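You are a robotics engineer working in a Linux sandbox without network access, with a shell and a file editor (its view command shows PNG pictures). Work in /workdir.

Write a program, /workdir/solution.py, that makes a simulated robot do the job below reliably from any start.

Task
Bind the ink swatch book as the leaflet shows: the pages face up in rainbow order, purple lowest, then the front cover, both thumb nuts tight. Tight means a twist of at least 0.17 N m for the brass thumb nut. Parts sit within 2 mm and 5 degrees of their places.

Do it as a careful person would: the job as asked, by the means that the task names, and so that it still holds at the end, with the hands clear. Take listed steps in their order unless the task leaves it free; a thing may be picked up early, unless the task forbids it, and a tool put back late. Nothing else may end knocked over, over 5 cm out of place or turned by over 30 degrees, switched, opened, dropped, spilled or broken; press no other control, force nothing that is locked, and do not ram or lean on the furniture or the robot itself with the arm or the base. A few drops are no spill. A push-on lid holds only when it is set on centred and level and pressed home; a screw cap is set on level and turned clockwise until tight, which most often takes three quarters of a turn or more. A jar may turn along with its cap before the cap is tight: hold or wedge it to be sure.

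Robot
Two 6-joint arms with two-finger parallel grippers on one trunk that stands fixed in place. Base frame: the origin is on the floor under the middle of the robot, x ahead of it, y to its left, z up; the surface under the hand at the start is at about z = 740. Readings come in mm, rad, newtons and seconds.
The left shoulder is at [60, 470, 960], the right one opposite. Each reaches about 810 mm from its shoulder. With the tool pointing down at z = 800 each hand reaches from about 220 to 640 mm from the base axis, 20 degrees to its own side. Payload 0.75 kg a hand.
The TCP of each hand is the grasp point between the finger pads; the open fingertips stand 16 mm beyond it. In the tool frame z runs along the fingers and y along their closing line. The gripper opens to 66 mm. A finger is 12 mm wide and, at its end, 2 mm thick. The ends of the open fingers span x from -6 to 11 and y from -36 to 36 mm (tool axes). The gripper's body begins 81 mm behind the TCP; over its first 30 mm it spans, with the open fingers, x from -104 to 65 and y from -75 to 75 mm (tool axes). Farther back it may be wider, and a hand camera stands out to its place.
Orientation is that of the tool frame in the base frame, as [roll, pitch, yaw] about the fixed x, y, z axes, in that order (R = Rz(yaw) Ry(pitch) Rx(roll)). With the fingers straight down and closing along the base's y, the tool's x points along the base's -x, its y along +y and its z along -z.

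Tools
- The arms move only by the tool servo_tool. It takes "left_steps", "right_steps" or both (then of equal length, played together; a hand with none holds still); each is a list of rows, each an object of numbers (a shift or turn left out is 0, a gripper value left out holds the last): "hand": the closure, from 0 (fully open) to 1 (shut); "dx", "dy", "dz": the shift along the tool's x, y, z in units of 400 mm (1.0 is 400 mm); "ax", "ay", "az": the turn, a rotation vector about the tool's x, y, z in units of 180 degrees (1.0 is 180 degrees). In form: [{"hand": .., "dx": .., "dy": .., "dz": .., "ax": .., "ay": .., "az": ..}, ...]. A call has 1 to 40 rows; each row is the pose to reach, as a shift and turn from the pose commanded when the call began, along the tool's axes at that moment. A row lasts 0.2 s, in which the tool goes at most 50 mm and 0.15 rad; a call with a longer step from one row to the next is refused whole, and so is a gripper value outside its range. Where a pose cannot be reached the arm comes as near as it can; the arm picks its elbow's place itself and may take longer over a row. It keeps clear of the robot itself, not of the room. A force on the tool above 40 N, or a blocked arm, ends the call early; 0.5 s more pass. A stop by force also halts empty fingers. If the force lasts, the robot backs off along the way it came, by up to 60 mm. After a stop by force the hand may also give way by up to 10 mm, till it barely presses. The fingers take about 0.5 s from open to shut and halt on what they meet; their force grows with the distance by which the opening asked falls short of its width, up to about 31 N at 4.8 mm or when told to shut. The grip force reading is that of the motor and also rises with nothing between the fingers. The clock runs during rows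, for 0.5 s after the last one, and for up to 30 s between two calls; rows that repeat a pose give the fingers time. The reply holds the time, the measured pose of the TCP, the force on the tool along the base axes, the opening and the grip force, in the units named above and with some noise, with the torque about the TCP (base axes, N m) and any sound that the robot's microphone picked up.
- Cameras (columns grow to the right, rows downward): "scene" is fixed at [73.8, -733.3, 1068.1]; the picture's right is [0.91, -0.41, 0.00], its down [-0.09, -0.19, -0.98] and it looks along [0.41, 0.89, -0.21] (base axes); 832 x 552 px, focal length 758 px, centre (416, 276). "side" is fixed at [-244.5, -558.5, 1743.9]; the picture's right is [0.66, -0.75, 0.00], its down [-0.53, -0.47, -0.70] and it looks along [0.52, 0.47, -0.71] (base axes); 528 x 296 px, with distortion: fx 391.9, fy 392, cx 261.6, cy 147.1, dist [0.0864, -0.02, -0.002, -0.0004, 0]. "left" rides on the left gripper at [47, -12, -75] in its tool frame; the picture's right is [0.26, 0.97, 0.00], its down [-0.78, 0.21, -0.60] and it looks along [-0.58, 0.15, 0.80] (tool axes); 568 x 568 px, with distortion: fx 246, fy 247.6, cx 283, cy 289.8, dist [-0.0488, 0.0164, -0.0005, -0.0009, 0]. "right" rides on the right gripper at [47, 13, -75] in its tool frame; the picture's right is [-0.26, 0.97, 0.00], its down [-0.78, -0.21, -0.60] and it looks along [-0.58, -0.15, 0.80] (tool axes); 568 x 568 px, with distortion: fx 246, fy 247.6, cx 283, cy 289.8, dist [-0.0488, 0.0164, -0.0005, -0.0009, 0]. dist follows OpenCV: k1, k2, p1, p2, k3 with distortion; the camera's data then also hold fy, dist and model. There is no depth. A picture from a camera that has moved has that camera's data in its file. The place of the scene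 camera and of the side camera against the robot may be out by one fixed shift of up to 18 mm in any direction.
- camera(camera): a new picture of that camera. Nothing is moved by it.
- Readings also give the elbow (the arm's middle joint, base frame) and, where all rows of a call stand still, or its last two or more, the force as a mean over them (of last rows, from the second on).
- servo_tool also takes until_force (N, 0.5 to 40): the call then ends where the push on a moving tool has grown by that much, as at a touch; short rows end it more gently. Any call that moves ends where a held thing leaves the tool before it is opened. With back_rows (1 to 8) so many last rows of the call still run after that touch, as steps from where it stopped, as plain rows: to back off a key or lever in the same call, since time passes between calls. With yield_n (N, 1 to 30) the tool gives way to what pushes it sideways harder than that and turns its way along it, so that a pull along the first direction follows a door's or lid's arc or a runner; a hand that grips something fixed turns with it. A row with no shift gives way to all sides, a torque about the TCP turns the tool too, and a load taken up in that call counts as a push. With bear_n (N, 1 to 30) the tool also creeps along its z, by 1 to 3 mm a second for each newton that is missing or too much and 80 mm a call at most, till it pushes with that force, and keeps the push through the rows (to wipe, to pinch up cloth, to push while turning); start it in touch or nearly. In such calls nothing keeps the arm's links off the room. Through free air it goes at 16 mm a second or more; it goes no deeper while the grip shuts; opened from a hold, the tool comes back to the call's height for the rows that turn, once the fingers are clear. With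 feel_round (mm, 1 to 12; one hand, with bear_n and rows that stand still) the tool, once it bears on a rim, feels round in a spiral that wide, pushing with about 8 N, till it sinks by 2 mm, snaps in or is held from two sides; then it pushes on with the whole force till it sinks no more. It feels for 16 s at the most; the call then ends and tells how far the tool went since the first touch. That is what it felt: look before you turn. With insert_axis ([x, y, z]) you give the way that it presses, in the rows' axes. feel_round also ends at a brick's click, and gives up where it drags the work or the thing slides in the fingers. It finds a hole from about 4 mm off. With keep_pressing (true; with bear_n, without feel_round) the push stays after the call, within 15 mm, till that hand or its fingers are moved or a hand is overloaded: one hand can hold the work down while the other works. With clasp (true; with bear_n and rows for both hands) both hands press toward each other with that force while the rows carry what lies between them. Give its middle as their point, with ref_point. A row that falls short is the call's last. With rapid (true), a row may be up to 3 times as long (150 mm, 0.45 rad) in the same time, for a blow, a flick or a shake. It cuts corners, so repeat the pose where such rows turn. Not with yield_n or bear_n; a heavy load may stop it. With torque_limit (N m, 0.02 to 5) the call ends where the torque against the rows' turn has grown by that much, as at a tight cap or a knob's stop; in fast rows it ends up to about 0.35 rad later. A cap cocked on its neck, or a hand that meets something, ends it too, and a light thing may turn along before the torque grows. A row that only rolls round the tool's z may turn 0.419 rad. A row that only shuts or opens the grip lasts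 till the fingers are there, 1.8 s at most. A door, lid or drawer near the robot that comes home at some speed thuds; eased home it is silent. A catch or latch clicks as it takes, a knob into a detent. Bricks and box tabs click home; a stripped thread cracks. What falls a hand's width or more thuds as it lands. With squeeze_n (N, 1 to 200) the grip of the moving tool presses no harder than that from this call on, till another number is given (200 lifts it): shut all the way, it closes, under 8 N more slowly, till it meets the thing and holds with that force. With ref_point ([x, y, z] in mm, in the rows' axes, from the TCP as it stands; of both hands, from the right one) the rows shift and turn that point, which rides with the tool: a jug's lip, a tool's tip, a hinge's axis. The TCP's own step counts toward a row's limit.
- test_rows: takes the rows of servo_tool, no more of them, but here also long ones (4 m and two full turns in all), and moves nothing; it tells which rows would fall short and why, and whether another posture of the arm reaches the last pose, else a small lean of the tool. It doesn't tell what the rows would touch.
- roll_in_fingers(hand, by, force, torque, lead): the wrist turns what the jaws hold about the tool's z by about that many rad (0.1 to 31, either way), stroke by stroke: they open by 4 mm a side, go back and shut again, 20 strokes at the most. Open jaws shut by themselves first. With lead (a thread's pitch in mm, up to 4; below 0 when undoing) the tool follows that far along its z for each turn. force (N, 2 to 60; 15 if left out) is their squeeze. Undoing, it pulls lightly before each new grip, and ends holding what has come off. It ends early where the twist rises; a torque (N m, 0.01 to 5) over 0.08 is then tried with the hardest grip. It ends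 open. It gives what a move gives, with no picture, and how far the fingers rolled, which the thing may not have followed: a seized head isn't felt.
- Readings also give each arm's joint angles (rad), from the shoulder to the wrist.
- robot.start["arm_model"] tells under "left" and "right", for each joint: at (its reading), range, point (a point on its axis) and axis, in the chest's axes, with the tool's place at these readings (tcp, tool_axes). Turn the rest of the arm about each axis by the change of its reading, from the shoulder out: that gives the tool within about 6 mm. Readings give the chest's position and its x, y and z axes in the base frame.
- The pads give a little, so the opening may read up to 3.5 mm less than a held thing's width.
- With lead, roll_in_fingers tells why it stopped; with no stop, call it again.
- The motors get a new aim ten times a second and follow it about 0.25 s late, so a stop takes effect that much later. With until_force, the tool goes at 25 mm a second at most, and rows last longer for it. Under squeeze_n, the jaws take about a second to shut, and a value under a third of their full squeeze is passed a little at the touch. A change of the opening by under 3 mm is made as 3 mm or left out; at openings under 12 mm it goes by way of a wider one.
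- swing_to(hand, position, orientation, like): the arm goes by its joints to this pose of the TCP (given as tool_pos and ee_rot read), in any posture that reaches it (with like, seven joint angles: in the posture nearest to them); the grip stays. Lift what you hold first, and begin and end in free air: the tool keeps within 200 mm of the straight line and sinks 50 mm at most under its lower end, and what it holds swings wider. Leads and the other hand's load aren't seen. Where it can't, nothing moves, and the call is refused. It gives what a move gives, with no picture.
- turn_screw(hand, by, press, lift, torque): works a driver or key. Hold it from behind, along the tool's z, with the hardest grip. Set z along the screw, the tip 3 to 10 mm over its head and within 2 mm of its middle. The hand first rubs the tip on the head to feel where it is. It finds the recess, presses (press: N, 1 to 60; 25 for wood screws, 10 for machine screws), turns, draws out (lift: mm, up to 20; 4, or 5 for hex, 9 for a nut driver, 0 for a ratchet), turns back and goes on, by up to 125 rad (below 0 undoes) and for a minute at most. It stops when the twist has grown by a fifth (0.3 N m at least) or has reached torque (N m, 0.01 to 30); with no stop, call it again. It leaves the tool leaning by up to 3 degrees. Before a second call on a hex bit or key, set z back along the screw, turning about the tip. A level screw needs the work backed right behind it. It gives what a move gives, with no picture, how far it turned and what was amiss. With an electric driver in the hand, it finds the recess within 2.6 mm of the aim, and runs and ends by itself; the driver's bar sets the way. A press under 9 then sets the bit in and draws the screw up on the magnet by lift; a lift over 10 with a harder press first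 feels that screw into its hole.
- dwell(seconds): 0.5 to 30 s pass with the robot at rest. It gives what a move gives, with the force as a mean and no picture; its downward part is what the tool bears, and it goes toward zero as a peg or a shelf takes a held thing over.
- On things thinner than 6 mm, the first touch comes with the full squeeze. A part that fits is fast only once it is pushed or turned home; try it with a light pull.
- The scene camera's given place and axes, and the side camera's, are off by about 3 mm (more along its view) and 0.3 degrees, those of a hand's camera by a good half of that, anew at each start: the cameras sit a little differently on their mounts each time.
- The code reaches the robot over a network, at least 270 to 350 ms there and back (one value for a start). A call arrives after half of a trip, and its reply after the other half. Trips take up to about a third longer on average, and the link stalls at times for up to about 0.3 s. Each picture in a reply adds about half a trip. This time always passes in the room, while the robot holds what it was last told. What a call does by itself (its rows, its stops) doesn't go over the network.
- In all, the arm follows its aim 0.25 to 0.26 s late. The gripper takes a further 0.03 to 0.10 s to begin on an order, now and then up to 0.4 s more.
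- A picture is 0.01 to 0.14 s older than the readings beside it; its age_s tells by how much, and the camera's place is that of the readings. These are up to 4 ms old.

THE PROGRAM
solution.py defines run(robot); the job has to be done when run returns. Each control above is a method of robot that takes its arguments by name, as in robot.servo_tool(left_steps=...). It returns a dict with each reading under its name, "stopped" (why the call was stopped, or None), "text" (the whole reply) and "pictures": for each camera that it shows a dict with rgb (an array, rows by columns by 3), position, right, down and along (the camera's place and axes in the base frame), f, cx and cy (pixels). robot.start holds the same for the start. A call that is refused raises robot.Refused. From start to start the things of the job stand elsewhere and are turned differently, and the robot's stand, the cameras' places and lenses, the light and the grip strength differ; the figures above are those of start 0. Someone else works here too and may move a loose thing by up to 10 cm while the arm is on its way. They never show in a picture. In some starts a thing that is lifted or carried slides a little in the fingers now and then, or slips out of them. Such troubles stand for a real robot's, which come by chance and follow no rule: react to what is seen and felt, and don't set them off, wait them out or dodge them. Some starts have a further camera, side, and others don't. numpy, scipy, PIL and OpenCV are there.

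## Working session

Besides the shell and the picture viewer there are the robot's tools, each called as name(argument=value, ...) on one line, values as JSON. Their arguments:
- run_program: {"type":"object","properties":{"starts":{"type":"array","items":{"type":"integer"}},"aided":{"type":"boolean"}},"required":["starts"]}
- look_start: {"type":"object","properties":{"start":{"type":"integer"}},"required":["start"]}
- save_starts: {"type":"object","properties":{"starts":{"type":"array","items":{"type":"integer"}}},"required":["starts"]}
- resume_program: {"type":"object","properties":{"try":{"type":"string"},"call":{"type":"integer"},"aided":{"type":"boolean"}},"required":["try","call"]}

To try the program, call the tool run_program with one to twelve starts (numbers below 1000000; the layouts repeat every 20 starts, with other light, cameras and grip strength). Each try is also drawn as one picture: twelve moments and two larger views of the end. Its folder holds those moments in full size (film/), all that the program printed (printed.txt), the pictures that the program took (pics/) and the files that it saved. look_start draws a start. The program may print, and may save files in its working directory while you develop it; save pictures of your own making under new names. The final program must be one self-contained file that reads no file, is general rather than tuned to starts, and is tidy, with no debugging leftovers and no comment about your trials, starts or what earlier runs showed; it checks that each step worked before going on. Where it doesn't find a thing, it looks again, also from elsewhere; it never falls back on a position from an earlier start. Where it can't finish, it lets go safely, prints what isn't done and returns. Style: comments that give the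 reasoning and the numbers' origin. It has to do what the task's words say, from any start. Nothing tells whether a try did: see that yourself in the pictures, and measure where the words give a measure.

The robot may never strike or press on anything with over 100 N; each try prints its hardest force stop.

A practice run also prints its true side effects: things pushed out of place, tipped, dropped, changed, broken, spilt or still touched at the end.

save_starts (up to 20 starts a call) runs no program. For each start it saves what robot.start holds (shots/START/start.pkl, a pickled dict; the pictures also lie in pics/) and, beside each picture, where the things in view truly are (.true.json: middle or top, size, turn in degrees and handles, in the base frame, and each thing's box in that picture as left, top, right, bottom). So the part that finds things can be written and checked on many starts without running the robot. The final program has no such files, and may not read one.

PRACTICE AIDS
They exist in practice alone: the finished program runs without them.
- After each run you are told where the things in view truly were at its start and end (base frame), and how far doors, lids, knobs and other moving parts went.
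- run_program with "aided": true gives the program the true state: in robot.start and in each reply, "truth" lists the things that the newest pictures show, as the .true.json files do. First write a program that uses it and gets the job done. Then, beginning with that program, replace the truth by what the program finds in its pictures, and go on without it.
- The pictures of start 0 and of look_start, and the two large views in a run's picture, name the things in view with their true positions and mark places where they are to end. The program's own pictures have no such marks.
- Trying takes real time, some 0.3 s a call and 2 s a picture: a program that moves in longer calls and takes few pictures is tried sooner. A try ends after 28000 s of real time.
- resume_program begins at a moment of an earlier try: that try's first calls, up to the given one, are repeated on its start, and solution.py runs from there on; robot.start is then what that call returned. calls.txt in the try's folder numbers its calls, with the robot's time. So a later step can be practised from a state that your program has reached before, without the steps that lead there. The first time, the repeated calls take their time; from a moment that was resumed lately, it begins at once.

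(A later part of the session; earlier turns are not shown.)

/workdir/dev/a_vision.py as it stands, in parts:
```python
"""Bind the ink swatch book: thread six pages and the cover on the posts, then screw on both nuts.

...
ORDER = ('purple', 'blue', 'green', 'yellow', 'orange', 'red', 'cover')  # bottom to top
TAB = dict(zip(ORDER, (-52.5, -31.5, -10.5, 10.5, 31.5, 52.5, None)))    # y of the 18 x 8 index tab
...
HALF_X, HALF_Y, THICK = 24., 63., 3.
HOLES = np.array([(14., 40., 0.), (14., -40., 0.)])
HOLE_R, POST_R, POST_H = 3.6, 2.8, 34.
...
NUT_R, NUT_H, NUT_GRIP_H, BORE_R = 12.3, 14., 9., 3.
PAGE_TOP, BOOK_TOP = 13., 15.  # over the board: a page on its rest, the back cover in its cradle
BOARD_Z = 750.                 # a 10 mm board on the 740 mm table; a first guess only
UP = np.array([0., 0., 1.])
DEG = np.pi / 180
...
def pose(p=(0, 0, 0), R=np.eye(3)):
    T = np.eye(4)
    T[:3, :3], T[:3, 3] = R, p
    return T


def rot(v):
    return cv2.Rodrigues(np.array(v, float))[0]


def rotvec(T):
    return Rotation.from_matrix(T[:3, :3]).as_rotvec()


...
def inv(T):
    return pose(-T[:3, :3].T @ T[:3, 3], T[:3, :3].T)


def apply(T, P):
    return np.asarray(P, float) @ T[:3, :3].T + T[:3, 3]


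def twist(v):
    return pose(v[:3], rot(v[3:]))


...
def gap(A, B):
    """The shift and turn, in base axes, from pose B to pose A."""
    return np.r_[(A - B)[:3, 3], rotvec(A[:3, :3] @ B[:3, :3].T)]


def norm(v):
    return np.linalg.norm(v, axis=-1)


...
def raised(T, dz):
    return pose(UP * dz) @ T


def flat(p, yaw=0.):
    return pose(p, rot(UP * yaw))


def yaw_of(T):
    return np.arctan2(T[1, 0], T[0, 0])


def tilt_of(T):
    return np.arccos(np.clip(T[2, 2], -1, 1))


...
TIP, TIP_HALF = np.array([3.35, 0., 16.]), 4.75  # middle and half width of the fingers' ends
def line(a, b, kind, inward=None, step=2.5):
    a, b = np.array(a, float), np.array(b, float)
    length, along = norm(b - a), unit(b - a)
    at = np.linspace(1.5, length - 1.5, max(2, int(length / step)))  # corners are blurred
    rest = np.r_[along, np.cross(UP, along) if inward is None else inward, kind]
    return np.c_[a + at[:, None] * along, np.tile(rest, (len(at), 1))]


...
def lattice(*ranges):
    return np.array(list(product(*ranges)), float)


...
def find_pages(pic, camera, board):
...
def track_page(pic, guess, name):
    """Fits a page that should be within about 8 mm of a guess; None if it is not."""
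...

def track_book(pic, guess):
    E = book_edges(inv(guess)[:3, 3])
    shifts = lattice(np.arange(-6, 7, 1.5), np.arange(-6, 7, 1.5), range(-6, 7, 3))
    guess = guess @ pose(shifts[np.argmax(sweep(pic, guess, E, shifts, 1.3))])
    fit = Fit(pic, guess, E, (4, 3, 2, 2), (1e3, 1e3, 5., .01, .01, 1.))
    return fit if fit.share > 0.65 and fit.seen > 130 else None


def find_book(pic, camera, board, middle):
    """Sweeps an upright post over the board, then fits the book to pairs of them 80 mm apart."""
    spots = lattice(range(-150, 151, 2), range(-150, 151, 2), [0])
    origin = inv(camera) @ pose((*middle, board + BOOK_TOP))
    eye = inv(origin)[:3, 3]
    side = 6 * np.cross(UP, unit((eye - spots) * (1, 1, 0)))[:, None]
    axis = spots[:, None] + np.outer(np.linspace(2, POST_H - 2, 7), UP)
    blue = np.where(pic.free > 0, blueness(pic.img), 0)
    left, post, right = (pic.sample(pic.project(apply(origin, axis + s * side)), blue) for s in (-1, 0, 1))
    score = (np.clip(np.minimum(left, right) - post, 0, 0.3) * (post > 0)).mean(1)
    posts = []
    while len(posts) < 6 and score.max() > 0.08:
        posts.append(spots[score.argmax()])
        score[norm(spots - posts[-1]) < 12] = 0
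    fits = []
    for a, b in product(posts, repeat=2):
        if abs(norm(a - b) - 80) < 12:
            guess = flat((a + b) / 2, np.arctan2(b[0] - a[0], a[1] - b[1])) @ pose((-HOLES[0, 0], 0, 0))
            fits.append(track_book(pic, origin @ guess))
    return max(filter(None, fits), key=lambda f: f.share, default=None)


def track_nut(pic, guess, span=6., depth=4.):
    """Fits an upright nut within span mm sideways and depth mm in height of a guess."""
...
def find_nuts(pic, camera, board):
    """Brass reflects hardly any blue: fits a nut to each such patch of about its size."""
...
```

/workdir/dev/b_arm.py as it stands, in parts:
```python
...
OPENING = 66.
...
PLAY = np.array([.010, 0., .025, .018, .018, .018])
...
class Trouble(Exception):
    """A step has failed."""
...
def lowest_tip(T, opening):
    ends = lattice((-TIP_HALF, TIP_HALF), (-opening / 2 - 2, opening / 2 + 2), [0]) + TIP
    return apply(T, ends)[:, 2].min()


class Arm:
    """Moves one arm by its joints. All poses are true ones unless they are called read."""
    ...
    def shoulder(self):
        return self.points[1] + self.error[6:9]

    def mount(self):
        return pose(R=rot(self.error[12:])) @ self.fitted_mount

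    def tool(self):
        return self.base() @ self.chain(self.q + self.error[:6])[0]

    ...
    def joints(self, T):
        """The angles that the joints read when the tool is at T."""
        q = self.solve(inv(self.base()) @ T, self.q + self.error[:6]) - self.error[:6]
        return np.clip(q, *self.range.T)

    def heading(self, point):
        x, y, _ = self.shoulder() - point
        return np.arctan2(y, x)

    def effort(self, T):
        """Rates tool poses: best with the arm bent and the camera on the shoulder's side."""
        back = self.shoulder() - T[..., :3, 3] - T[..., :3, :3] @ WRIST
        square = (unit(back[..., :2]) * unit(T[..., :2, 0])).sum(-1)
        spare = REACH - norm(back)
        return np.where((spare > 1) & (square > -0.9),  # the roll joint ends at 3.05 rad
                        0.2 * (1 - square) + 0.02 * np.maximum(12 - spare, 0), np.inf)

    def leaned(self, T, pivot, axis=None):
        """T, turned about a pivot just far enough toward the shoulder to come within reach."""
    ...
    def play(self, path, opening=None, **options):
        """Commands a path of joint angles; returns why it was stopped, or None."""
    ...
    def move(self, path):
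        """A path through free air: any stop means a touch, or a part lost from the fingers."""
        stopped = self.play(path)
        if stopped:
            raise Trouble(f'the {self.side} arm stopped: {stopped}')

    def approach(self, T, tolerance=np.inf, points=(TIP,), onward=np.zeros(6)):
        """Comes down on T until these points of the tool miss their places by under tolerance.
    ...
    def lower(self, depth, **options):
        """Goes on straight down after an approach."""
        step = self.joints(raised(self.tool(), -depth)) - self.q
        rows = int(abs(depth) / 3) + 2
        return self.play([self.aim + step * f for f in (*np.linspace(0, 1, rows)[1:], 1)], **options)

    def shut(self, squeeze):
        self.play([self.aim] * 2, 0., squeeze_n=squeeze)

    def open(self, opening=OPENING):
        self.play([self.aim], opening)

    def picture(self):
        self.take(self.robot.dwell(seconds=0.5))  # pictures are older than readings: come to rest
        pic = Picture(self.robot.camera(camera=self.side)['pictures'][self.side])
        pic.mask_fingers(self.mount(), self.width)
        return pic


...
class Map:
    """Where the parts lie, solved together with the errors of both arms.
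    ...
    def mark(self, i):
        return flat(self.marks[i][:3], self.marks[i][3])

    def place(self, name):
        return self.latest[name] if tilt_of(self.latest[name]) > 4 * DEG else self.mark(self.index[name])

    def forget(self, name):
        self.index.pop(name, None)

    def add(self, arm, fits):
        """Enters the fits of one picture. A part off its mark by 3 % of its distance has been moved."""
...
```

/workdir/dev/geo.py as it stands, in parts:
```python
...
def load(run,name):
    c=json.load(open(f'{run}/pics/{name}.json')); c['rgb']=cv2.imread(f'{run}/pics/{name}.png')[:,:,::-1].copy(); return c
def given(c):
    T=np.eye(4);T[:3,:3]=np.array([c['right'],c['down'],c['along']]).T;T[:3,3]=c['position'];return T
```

View /workdir/tmp/a.png

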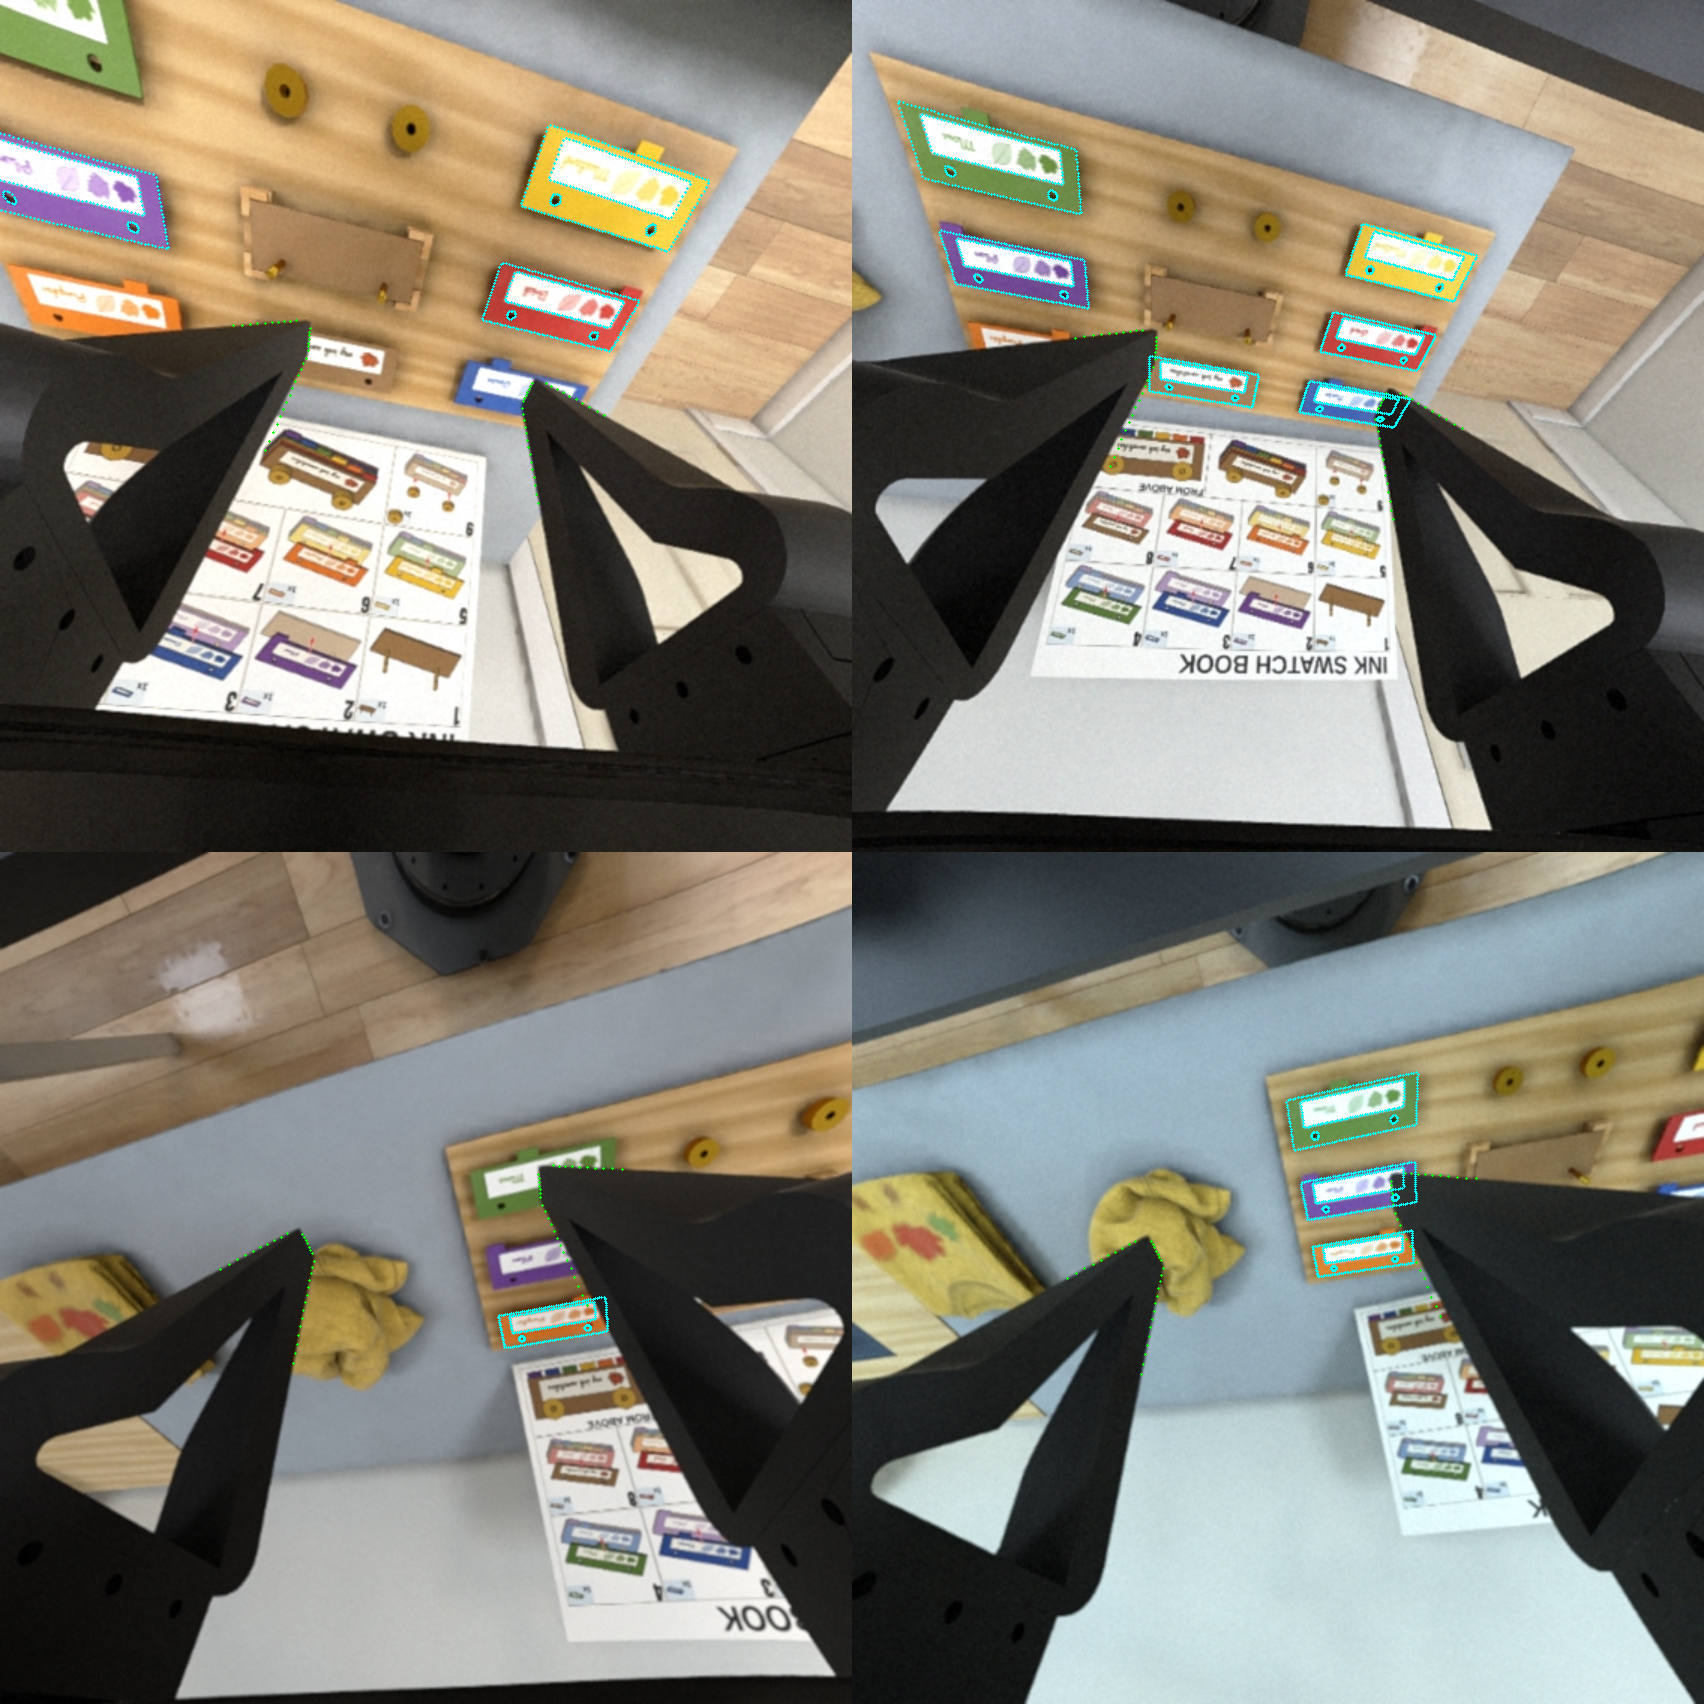

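```bash
cd /workdir && cat > dev/c_job.py <<'EOF'


# ------------------------------------------------------------------------------------- the grips
DOWN = pose(R=np.diag([1., -1., -1.]))
NUT_WAIST = -UP * NUT_GRIP_H / 2  # the middle of the knurl


def page_grip(side, along, lean, slant):
    """The tool's pose in a page's frame, pinching its long edges; the rest is narrower than the page.

    The grip's place along the page, its lean about the closing line and a slight slant across the
    page all bring the wrist nearer to the shoulder. The finger ends reach 2.5 mm under the page.
    """
    R = rot((0, slant, 0)) @ rot(UP * side * np.pi / 2) @ DOWN[:3, :3] @ rot((0, -lean, 0))
    depth = THICK + 2.5 + 9 * abs(slant) - TIP_HALF * np.sin(abs(lean))
    return pose((0, along, -depth), R) @ pose(-TIP)


# A lean to the camera's side may be 33 degrees before the gripper's body comes near the parts.
CHOICES = lattice((1, -1), range(-48, 49, 4), np.arange(-15, 34, 3) * DEG, np.array([0, -5, 5]) * DEG)
GRIPS = np.array([page_grip(*choice) for choice in CHOICES])
AWKWARD = ((CHOICES[:, 1:] / (45, 28 * DEG, 5 * DEG)) ** 2).sum(1)


def nut_grip(arm, top, turn=0., lean=0.):
    """The tool's pose round a nut, on its axis and leaning by at least lean, or as reach needs."""
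    waist = top + NUT_WAIST
    T = flat(waist, arm.heading(waist) - turn) @ DOWN @ pose(R=rot((0, -lean, 0)))
    T = T @ pose((-0.5, 0, NUT_GRIP_H / 2 - TIP[2]))
    return arm.leaned(T, waist, T[:3, 1])


def lean_of(T):
    return np.pi - tilt_of(T)


# --------------------------------------------------------------------------------------- the job
CLEAR = 100.  # TCP over the board while travelling: posts 49, fingers and nut 22, the arm's sag 16
SQUEEZE = 12.  # holds a page firmly; a harder pinch levers it out of level
TWIST = 0.28   # well over the 0.17 N m asked, as the reading is uncertain by some hundredths
SEARCH = [(0, 0), (-40, 130), (-40, -130), (-90, 0), (50, 0), (0, 250), (0, -250), (50, 130), (50, -130),
          (-130, 190), (-130, -190), (-160, 60), (-160, -60)]
RETRIES = [(0, 0), (0, 0), (1.3, 0), (-1.3, 0), (0, 1.3), (0, -1.3)]  # aims round the posts


class Job:
    def __init__(self, robot):
        self.arms = [Arm(robot, side) for side in ('left', 'right')]
        self.map = Map(self.arms)
        self.first = {}        # by name, the mark where each page was found: its rest
        self.stack = []        # names of the pages on the posts
        self.nuts = []         # where loose nuts were seen
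        self.out = set(self.arms)  # arms that are not parked
        self.briefed = set()   # arms that have seen the book from close by
        self.load = None       # (arm, name, its pose in the tool, where it came from)
        for arm in self.arms:
            self.enter(arm, arm.first)

    # What is known
    def board(self):
        tops = [self.map.marks[i][2] for i in self.first.values()]
        return np.median(tops) - PAGE_TOP if tops else BOARD_Z

    def middle(self):
        if 'book' in self.map.index:
            return self.book()[:3, 3]
        places = ([self.map.marks[i][:3] for i in self.first.values()]
                  or [arm.first.given[:3, 3] for arm in self.arms])
        return np.r_[(np.min(places, 0) + np.max(places, 0))[:2] / 2, self.board() + BOOK_TOP]

    def book(self, height=0.):
        x, y, _, yaw = self.map.marks[self.map.index['book']]
        return flat((x, y, self.board() + BOOK_TOP + height), yaw)

    def pages(self):
        return {name: self.map.place(name) for name in ORDER if name in self.map.index}

    def nearest_arm(self, point):
        return min(self.arms, key=lambda arm: norm(arm.shoulder() - point))

    # Looking
    def enter(self, arm, pic, expected=None, book=False):
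        """Puts the parts at rest in a picture on the map, and returns their names."""
        camera = arm.camera()
        fits = find_pages(pic, camera, self.board())
        fits.pop(self.load and self.load[1], None)
        if expected and expected[0] not in fits:
            fits[expected[0]] = track_page(pic, inv(camera) @ expected[1], expected[0])
        if book and 'book' in self.map.index:
            fits['book'] = track_book(pic, inv(camera) @ self.book())
        if book and not fits.get('book'):
            fits['book'] = find_book(pic, camera, self.board(), self.middle()[:2])
        fits = {name: fit for name, fit in fits.items() if fit}
        self.map.add(arm, fits)
        for name in fits.keys() - {'book'}:
            self.first.setdefault(name, self.map.index[name])
        return set(fits)

    def view(self, arm, point, distance=120., turn=0.):
        T = flat(point, arm.heading(point) - turn) @ DOWN @ pose((0, 0, -distance))
        self.travel(arm, arm.leaned(T, point))
        return arm.picture()

    def search(self, what, spots, found):
        """Looks at the given spots and then all over the board, until found(arm, picture)."""
        for turn in (0., 0.9):
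            for k in range(-len(spots), len(SEARCH)):
                spot = spots[k] if k < 0 else self.middle() + (*SEARCH[k], 0)
                arm = self.nearest_arm(spot)
                if found(arm, self.view(arm, spot, turn=turn * arm.sense)):
                    return
        raise Trouble(f'{what} is nowhere to be seen')

    def study_book(self, arm):
        """Two close looks from different sides: at the bare posts, or at the page on top."""
        top = self.stack and (self.stack[-1], self.book(THICK * len(self.stack)))
        good = 0
        for turn in (0., 0.8, -0.8, 0.4):
            pic = self.view(arm, self.book()[:3, 3], 85., turn * arm.sense)
            good += (top[0] if top else 'book') in self.enter(arm, pic, top, book=not top)
            if good == 2:
                self.briefed.add(arm)
                return
        raise Trouble('the book cannot be made out')

    # Moving
    def travel(self, arm, T):
        """Goes to a pose by way of the clear height, once the other arm is out of the way."""
        for other in self.out - {arm}:
            self.park(other)
        self.out.add(arm)
        self.hop(arm, T)

    def hop(self, arm, T):
        def above(T):
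            T = raised(T, max(self.board() + CLEAR - T[2, 3], 0))
            return arm.joints(arm.leaned(T, T[:3, 3]))
        arm.move([above(arm.tool()), above(T)] + [arm.joints(T)] * 2)

    def park(self, arm):
        """In front of its own shoulder, well over anything on the table."""
        spot = arm.shoulder() * (1, 0.85, 1) + (280, 0, 0)
        high = raised(arm.tool(), max(self.board() + 170 - arm.tool()[2, 3], 0))
        arm.move([arm.joints(arm.leaned(high, high[:3, 3])),
                  arm.joints(flat(spot, arm.heading(spot)) @ DOWN)])
        self.out.discard(arm)

    def come_down(self, arm, T, tolerance):
        """Approaches a pose next to the work, then sinks the last 4 mm in a straight line."""
        arm.approach(raised(T, 4), tolerance)
        arm.lower(arm.tool()[2, 3] - T[2, 3], until_force=8)

    # Handling any part
    def grasp(self, arm, name, part, T, width):
        """Shuts the fingers at T on a part lying at the pose part, and lifts it."""
        self.come_down(arm, T, 1.)
        arm.shut(SQUEEZE)
        self.map.forget(name)
        if abs(arm.width - width) > 3.5:
            arm.open()
            raise Trouble(f'the grip on the {name} part reads {arm.width} mm')
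        self.load = (arm, name, inv(T) @ part, part)
        self.hop(arm, raised(T, 60))
        self.check_load()

    def check_load(self):
        """Measures how the part sits in the fingers now; returns its pose in the base frame."""
        arm, name, held, source = self.load
        pic = arm.picture()
        if arm.width < 15:
            raise Trouble(f'the {name} part has slipped out')
        guess = inv(arm.mount()) @ held
        fit = track_nut(pic, guess, 4., 3.) if name == 'nut' else track_held_page(pic, guess, name)
        if not fit:
            raise Trouble(f'the {name} part cannot be made out in the fingers')
        held = arm.mount() @ fit.T
        self.load = (arm, name, held, source)
        self.enter(arm, pic)
        return arm.tool() @ held

    def carrying(self, part):
        """The tool pose that puts the held part at this pose, tipped a little if reach needs it."""
        arm, _, held, _ = self.load
        return arm.leaned(part @ inv(held), part[:3, 3])

    def slide_on(self, height, holes, place):
        """Lowers the held part until the post tips are 4 mm up its holes.

        place() is the pose over the post tips; it is asked anew because each look refines the map.
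        A hole catches its post from about 2 mm off. After a miss the aim is shifted by turns.
        """
        arm = self.load[0]
        self.travel(arm, self.carrying(raised(place(), height + 30)))
        for aside in RETRIES:
            aim = pose((*aside, height))
            arm.approach(self.carrying(raised(aim @ place(), 11)))
            self.check_load()
            arm.approach(self.carrying(raised(aim @ place(), 2.5)), 0.45, apply(self.load[2], holes))
            tips = place()[2, 3]
            arm.lower(apply(arm.tool() @ self.load[2], holes)[:, 2].max() - tips + 7)
            if apply(self.check_load(), holes)[:, 2].max() < tips - 3.5:
                return
        raise Trouble(f'the {self.load[1]} part does not go on')

    def put_down(self, part):
        """Lays the held part at a pose, or lets it go where it would not get there level."""
        arm = self.load[0]
        T = self.carrying(raised(part, 1))
        self.travel(arm, raised(T, 40))
        arm.approach(raised(T, 15))
        self.come_down(arm, raised(T, max(self.board() - lowest_tip(T, arm.width), 0)), 1.)
        self.release()

    def release(self, opening=OPENING):
        arm, self.load = self.load[0], None
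        arm.open(opening)

    def recover(self):
        """After a failed step: a part still in the fingers goes back where it came from."""
        if self.load and self.load[0].width > 15:
            try:
                self.put_down(self.load[3])
            except Trouble as trouble:
                print('Could not lay the part back:', trouble)
        self.load = None
        for arm in self.out:
            arm.open()

    def persist(self, step, *args):
        """Repeats a step, which starts from whatever it sees, until it reports its goal reached."""
        for _ in range(8):
            try:
                if step(*args):
                    return
            except Trouble as trouble:
                print('Trying again:', trouble)
                self.recover()
        raise Trouble('it failed again and again')

    # The pages
    def best_grip(self, name, source, target):
        """The handiest grip with which one arm reaches a page at both poses: cost, arm, grip."""
        cost = AWKWARD + np.array([arm.effort(source @ GRIPS) + arm.effort(target @ GRIPS)
                                   for arm in self.arms])
        if TAB[name] is not None:
            cost[:, np.abs(CHOICES[:, 1] - TAB[name]) < 20] = np.inf
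        a, g = np.unravel_index(cost.argmin(), cost.shape)
        return cost[a, g], self.arms[a], GRIPS[g]

    def plan(self, name, page):
        """Arm, grip and, if no arm reaches both page and posts, a free rest to hand it over on."""
        posts = self.book(POST_H + THICK)
        cost, arm, grip = self.best_grip(name, page, posts)
        ways = [(cost, arm, grip, None)]
        for rest in map(self.map.mark, self.first.values()):
            if all(norm((rest - other)[:3, 3]) > 60 for other in self.pages().values()):
                cost, arm, grip = self.best_grip(name, page, rest)
                ways.append((cost + self.best_grip(name, rest, posts)[0] + 3, arm, grip, rest))
        cost, *way = min(ways, key=lambda way: way[0])
        if cost == np.inf:
            raise Trouble(f'the {name} page is out of reach')
        return way

    def bind(self, name):
        """Brings a page one stage nearer to the stack; True once it is seen lying there."""
        seat = (name, self.book(THICK * (len(self.stack) + 1)))
        if name not in self.map.index:
            self.search(f'the {name} page', [], lambda arm, pic: name in self.enter(arm, pic))
        page = self.map.place(name)
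        # The holes have 0.8 mm of play; a page that is 2.5 mm off is not on the posts.
        if norm(apply(page, HOLES) - apply(seat[1], HOLES)).max() < 2.5:
            self.stack.append(name)
            return True
        arm, grip, rest = self.plan(name, page)
        if rest is None and arm not in self.briefed:
            self.study_book(arm)
            page = self.map.place(name)
        self.travel(arm, raised(page @ grip, 40))
        arm.approach(raised(page @ grip, 22))
        if name not in self.enter(arm, arm.picture(), (name, page)):
            self.map.forget(name)
            return False
        page, planned = self.map.place(name), page
        if norm(apply(page, HOLES) - apply(planned, HOLES)).max() > 12:
            return False
        T = arm.leaned(page @ grip, page[:3, 3])
        floor = min(self.board(), page[2, 3] - THICK)
        self.grasp(arm, name, page, raised(T, max(floor - lowest_tip(T, 2 * HALF_X), 0)), 2 * HALF_X)
        if rest is not None:
            self.put_down(rest)
            seat = (name, rest)
        else:
            self.slide_on(THICK, HOLES - UP * THICK, lambda: self.book(POST_H))
            # The finger ends would land on the stack before the page does: it drops the last bit.
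            room = min(lowest_tip(arm.tool(), arm.width), (arm.tool() @ self.load[2])[2, 3] - THICK)
            arm.lower(room - (seat[1][2, 3] - THICK) - 1.2, until_force=8)
            self.release()
        self.hop(arm, raised(arm.tool(), 50))
        self.enter(arm, arm.picture(), seat)
        return False

    # The nuts
    def post(self, hole, height=POST_H):
        return apply(self.book(height), hole)

    def nut_on(self, arm, hole):
        """How high a nut on this post stands over its seat, or None. It starts 6.5 mm up."""
        seat = self.post(hole, THICK * len(ORDER) + NUT_H)
        pic = arm.picture()
        fit = track_nut(pic, inv(arm.camera()) @ pose(seat + 3.5 * UP), 1.5, 4.)
        return fit and (arm.camera() @ fit.T)[2, 3] - seat[2]

    def spot_nuts(self, arm, pic):
        self.enter(arm, pic)
        found = [(arm.camera() @ fit.T)[:3, 3] for fit in find_nuts(pic, arm.camera(), self.board())]
        self.nuts = [nut for nut in found if nut[2] < self.board() + NUT_H + 8]
        return self.nuts

    def fetch_nut(self, arm, hole):
        tip = self.post(hole)
        self.search('a loose nut', self.nuts[:1], self.spot_nuts)
        nut = min(self.nuts, key=lambda nut: norm(nut - tip))
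        lean = lean_of(nut_grip(arm, tip + NUT_H * UP))
        self.travel(arm, raised(nut_grip(arm, nut, lean=lean), 50))
        arm.approach(raised(nut_grip(arm, nut, lean=lean), 24))
        pic = arm.picture()
        self.enter(arm, pic)
        fit = track_nut(pic, inv(arm.camera()) @ pose(nut))
        self.nuts = [other for other in self.nuts if other is not nut] if fit else [nut]
        if not fit:
            raise Trouble('the nut is no longer where it was')
        nut = (arm.camera() @ fit.T)[:3, 3]
        self.grasp(arm, 'nut', flat(nut, arm.heading(nut)), nut_grip(arm, nut, lean=lean), 2 * NUT_R)
        self.slide_on(NUT_H, [-UP * NUT_H], lambda: flat(self.post(hole), arm.heading(tip)))
        self.release(40.)

    def stroke(self, arm, top):
        """The joint angles of one clockwise stroke round a post, and its first tool pose.

        With the tool on the post's axis this is a roll of the last joint. Where the tool has to
        lean to get there, it swings round the axis instead, for as far as the lean has to grow by
        3.5 degrees at most, which the pads give way to.
        """
        T = nut_grip(arm, top)
        lean = lean_of(T)
        if lean < 2.5 * DEG:
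            q, roll = arm.joints(T), np.eye(6)[5] * arm.sense * 1.45
            return np.array([q - roll, q + roll]), T @ pose(R=rot(UP * -1.45))
        half = np.arccos(lean / (lean + 3.5 * DEG))
        poses = [nut_grip(arm, top, turn) for turn in np.linspace(-half, half, 15)]
        return np.array([arm.joints(T) for T in poses]), poses[0]

    def screw(self, arm, hole):
        """Turns the nut down, 1 mm a turn, in strokes; True once it has taken the full twist."""
        path, first = self.stroke(arm, self.post(hole, THICK * len(ORDER) + NUT_H + 2))
        onward = path[-1] - path[0]
        run_up = PLAY * np.sign(onward) * (np.abs(onward) > 0.03)
        self.travel(arm, raised(first, 45))
        arm.approach(raised(first, 15), onward=onward)
        for _ in range(int(10 * 2 * np.pi / abs(onward[5]))):  # 7 turns are due; 10 are allowed
            if norm((apply(arm.tool(), TIP) - apply(first, TIP)) * (1, 1, 0.4)) > 1.2:
                arm.approach(first, 0.6, onward=onward)
            arm.shut(SQUEEZE)
            if abs(arm.width - 2 * NUT_R) > 3.5:
                raise Trouble('the nut is not on its post')
            stopped = arm.play(path[1:] + arm.lag, torque_limit=TWIST)
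            arm.open(40.)
            if stopped:
                return True
            arm.move([*path[::-1], path[0] - run_up, path[0], path[0]] + arm.lag)
        return False

    def fasten(self, hole):
        """Sets a nut on a post unless one is there, and screws it home; True once it is tight."""
        arm = self.nearest_arm(self.post(hole))
        self.travel(arm, raised(nut_grip(arm, self.post(hole)), 50))
        if self.nut_on(arm, hole) is None:
            self.fetch_nut(arm, hole)
            return False
        tight = self.screw(arm, hole)
        self.hop(arm, raised(arm.tool(), 45))
        height = self.nut_on(arm, hole)
        return tight and height is not None and height < 1.2


def run(robot):
    job = Job(robot)
    left = [f'the {name} page' for name in ORDER[:-1]] + ['the cover', 'one nut', 'the other nut']
    try:
        job.search('the book', [], lambda arm, pic: 'book' in job.enter(arm, pic, book=True))
        for step, what in [(job.bind, name) for name in ORDER] + [(job.fasten, hole) for hole in HOLES]:
            job.persist(step, what)
            print('Done:', left.pop(0))
    except (Trouble, robot.Refused) as trouble:
        print(f'Giving up on {left[0]}: {trouble}. Not done:', ', '.join(left))
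        job.recover()
    for arm in job.arms:
        job.park(arm)
EOF
python3 - <<'EOF'
s=open('/workdir/dev/a_vision.py').read()
s=s.replace('''def track_book(pic, guess):''','''def track_held_page(pic, guess, name):
    """As track_page, for a page that may also have tipped about the fingers' closing line."""
    for tip in (0, 8, -8, 16, -16, 26, -26):
        fit = track_page(pic, guess @ pose(R=rot((tip * DEG, 0, 0))), name)
        if fit:
            return fit
    return None


def track_book(pic, guess):''')
open('/workdir/dev/a_vision.py','w').write(s)
EOF
cat > dev/z_debug.py <<'EOF'


# ---- development logging (not part of the final program)
import pickle, time, traceback
np.set_printoptions(precision=2, suppress=True, linewidth=200)
LOG = []; _f = open('dbg.txt', 'w'); _t = [0.]; _job = []
def dbg(*a): print(f'[{_t[0]:6.1f}]', *a, file=_f, flush=True)
def six(T): return f'{T[:3,3]} yaw {np.degrees(yaw_of(T)):.1f} tilt {np.degrees(rotvec(T @ pose(R=rot(-UP*yaw_of(T)))))[:2]}'
class Spy:
    def __init__(s, robot): s.r = robot; s.start = robot.start; s.Refused = robot.Refused; s.n = 0
    def __getattr__(s, name):
        def call(**k):
            s.n += 1
            try: r = getattr(s.r, name)(**k)
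            except Exception as e: dbg('REFUSED', name, e); raise
            _t[0] = r.get('time_s', _t[0]); LOG.append((s.n, name, k, {a: b for a, b in r.items() if a != 'pictures'}))
            extra = [l for l in r['text'].split('\n') if l and not l.startswith(('left', 'right', 'chest', 'time_s', 'picture'))]
            if name == 'camera': dbg(f'   #{s.n} picture', k['camera'])
            elif r.get('stopped') or extra: dbg(f'   #{s.n}', name, r.get('stopped'), extra)
            return r
        return call
def wrap(cls, name, before=None, after=None):
    f = getattr(cls, name)
    def g(self, *a, **k):
        if before: before(self, *a, **k)
        r = f(self, *a, **k)
        if after: after(self, r, *a, **k)
        return r
    setattr(cls, name, g)
def F(arm): r = LOG[-1][3]; return f"#{LOG[-1][0]} F {r.get(arm.side+'_ft_force')} M {r.get(arm.side+'_moment')} w {arm.width} g {r.get(arm.side+'_grip_force')}"
_n = [0]
wrap(Arm, 'approach', lambda s, *a, **k: _n.__setitem__(0, len(LOG)),
     lambda s, r, T, *a, **k: dbg('  approach', s.side, T[:3,3], 'x', len(LOG)-_n[0], 'miss', gap(s.tool(), T)*[1,1,1,57,57,57], 'lag', s.lag*1e3, F(s)))
wrap(Arm, 'lower', lambda s, *a, **k: setattr(s, '_T', s.tool()), lambda s, r, d, **k: dbg(f'  lower {d:.1f} went', gap(s.tool(), s._T)*[1,1,1,57,57,57], F(s)))
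wrap(Arm, 'shut', lambda s, *a, **k: setattr(s, '_T', s.tool()), lambda s, r, *a: dbg('  shut went', gap(s.tool(), s._T)*[1,1,1,57,57,57], F(s)))
wrap(Arm, 'open', lambda s, *a, **k: setattr(s, '_T', s.tool()), lambda s, r, *a: dbg('  open went', gap(s.tool(), s._T)*[1,1,1,57,57,57], F(s)))
wrap(Arm, 'play', None, lambda s, r, *a, **k: 'torque_limit' in k and dbg('  stroke', r, s.tool()[:3,3], 'q-aim', (s.q-s.aim)*1e3, F(s)))
def _added(s, r, arm, fits):
    dbg('    saw', ' '.join(f"{n}({f.share:.2f},{gap(s.latest[n], s.mark(s.index[n]))[:3].round(1)})" for n, f in fits.items()), '| marks', len(s.marks))
wrap(Map, 'add', None, _added)
wrap(Job, 'check_load', lambda s: setattr(s, '_H', s.load[2]), lambda s, r: dbg('  held', six(r), 'slip', gap(inv(s._H) @ s.load[2], np.eye(4))*[1,1,1,57,57,57]))
wrap(Job, 'bind', lambda s, n: dbg('BIND', n, n in s.map.index and six(s.map.place(n)), 'book', six(s.book())))
wrap(Job, 'fasten', lambda s, h: dbg('FASTEN', h, s.post(h)))
wrap(Job, 'nut_on', None, lambda s, r, *a: dbg('  nut_on', r))
wrap(Job, 'spot_nuts', None, lambda s, r, *a: dbg('  nuts', r))
wrap(Job, 'recover', lambda s: dbg('RECOVER', traceback.format_exc().strip().split('\n')[-1]))
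wrap(Job, 'plan', None, lambda s, r, *a: dbg('  plan', r[0].side, CHOICES[np.abs(GRIPS-r[1]).sum((1,2)).argmin()]*[1,1,57.3,57.3], 'relay', r[2] is not None and r[2][:3,3]))
wrap(Job, '__init__', None, lambda s, r, *a: _job.append(s))
_run = run
def run(robot):
    t0 = time.time()
    try: _run(Spy(robot))
    except Exception: dbg(traceback.format_exc()); raise
    finally:
        j = _job[0]
        for a in j.arms: dbg(a.side, np.degrees(a.error[:6]), a.error[6:9], np.degrees(a.error[9:]))
        dbg('rests', {n: j.map.marks[i][:3].round(1).tolist() for n, i in j.first.items()})
        dbg('real', time.time()-t0, 'calls', len(LOG))
        pickle.dump(LOG, open('log.pkl', 'wb'))
        for a in j.arms: a.robot = None; a.first = None
EOF
cat > build.sh <<'EOF'
#!/bin/bash
cd /workdir
cat dev/a_vision.py dev/b_arm.py dev/c_job.py > tmp/clean.py
if [ "$1" = final ]; then cp tmp/clean.py solution.py; else cat tmp/clean.py dev/z_debug.py $1 > solution.py; fi
python3 -m py_compile solution.py && wc -l solution.py
EOF
chmod +x build.sh; ./build.sh
```

```text
1196 solution.py
```

```bash
cd /workdir && python3 - <<'EOF'
s=open('dev/c_job.py').read()
s=s.replace('''            self.first.setdefault(name, self.map.index[name])
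''','''            rest = self.rests.setdefault(name, self.map.index[name])
            if norm((self.map.mark(rest) - self.map.place(name))[:3, 3]) < 40:  # a better look at it
                self.rests[name] = self.map.index[name]
''').replace('self.first = {}        #','self.rests = {}        #').replace('self.first.values()','self.rests.values()')
open('dev/c_job.py','w').write(s)
EOF
./build.sh; wc -l dev/?_*.py
```

```text
1198 solution.py
  464 dev/a_vision.py
  274 dev/b_arm.py
  400 dev/c_job.py
   60 dev/z_debug.py
 1198 total
```

run_program(starts=[1])

```text
start 1: the program crashed; ended at 1770 s after 901 calls; force stops 0; side effects: none; picture: runs/008_start1/film.png
truly, at the start (base frame, mm): purple swatch page middle [416.0, -55.0, 761.0], turned -90.0 degrees; blue swatch page middle [504.0, 325.0, 761.0], turned -90.0 degrees; green swatch page middle [328.0, -55.0, 761.0], turned -90.0 degrees; yellow swatch page middle [328.0, 325.0, 761.0], turned -90.0 degrees; orange swatch page middle [504.0, -55.0, 761.0], turned -90.0 degrees; red swatch page middle [416.0, 325.0, 761.0], turned -90.0 degrees; front cover middle [512.0, 135.0, 761.0], turned -90.0 degrees; brass thumb nut middle [332.0, 175.0, 757.0], turned -90.0 degrees; brass thumb nut middle [332.0, 95.0, 757.0], turned -90.0 degrees; back cover with posts middle [420.0, 135.0, 780.0], turned -90.0 degrees; leaf-stamped t-shirt middle [448.0, -306.0, 770.0], its own corners (two of the hem, then the upper outer ends) [[467.0, -258.0, 742.0], [462.0, -323.0, 741.0], [465.0, -390.0, 741.0], [409.0, -244.0, 741.0]], the middle of its top edge [437.0, -359.0, 767.0], 21% lying open; swatch book board middle [420.0, 135.0, 753.0], turned -90.0 degrees; leaflet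 middle [676.0, 138.0, 873.0], turned -92.0 degrees
truly, at the end (base frame, mm): purple swatch page middle [374.0, 121.0, 764.0], turned 14.0 degrees; blue swatch page middle [374.0, 121.0, 767.0], turned 14.0 degrees; green swatch page middle [373.0, 120.0, 770.0], turned 14.0 degrees; yellow swatch page middle [373.0, 120.0, 772.0], turned 14.0 degrees; orange swatch page middle [373.0, 121.0, 775.0], turned 14.0 degrees; red swatch page middle [372.0, 121.0, 778.0], turned 14.0 degrees; front cover middle [371.0, 124.0, 781.0], turned 14.0 degrees; brass thumb nut middle [328.0, 129.0, 784.0], turned 9.0 degrees; brass thumb nut middle [405.0, 149.0, 797.0], turned -20.0 degrees; leaf-stamped t-shirt middle [448.0, -306.0, 770.0], its own corners (two of the hem, then the upper outer ends) [[467.0, -258.0, 742.0], [462.0, -323.0, 741.0], [465.0, -390.0, 741.0], [409.0, -244.0, 741.0]], the middle of its top edge [437.0, -359.0, 767.0], 21% lying open; folded yellow t-shirt middle [400.0, -615.0, 771.0], turned -89.0 degrees; folded yellow t-shirt middle [410.0, -610.0, 750.0], turned -91.0 degrees; back cover with posts middle [372.0, 125.0, 776.0], turned 14.0 degrees; swatch book board middle [420.0, 135.0, 753.0], turned -90.0 degrees
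Done: the purple page
Done: the blue page
Done: the green page
Done: the yellow page
Done: the orange page
Done: the red page
Done: the cover
Done: one nut
Trying again: the nut is not on its post
Trying again: a loose nut is nowhere to be seen
Trying again: the nut is no longer where it was
Trying again: a loose nut is nowhere to be seen
Trying again: a loose nut is nowhere to be seen
Trying again: a loose nut is nowhere to be seen
Trying again: a loose nut is nowhere to be seen
Giving up on the other nut: it failed again and again. Not done: the other nut
Traceback (most recent call last):
  File "solution.py", line 1195, in run
    dbg('rests', {n: j.map.marks[i][:3].round(1).tolist() for n, i in j.first.items()})
                                                                      ^^^^^^^
AttributeError: 'Job' object has no attribute 'first'
```

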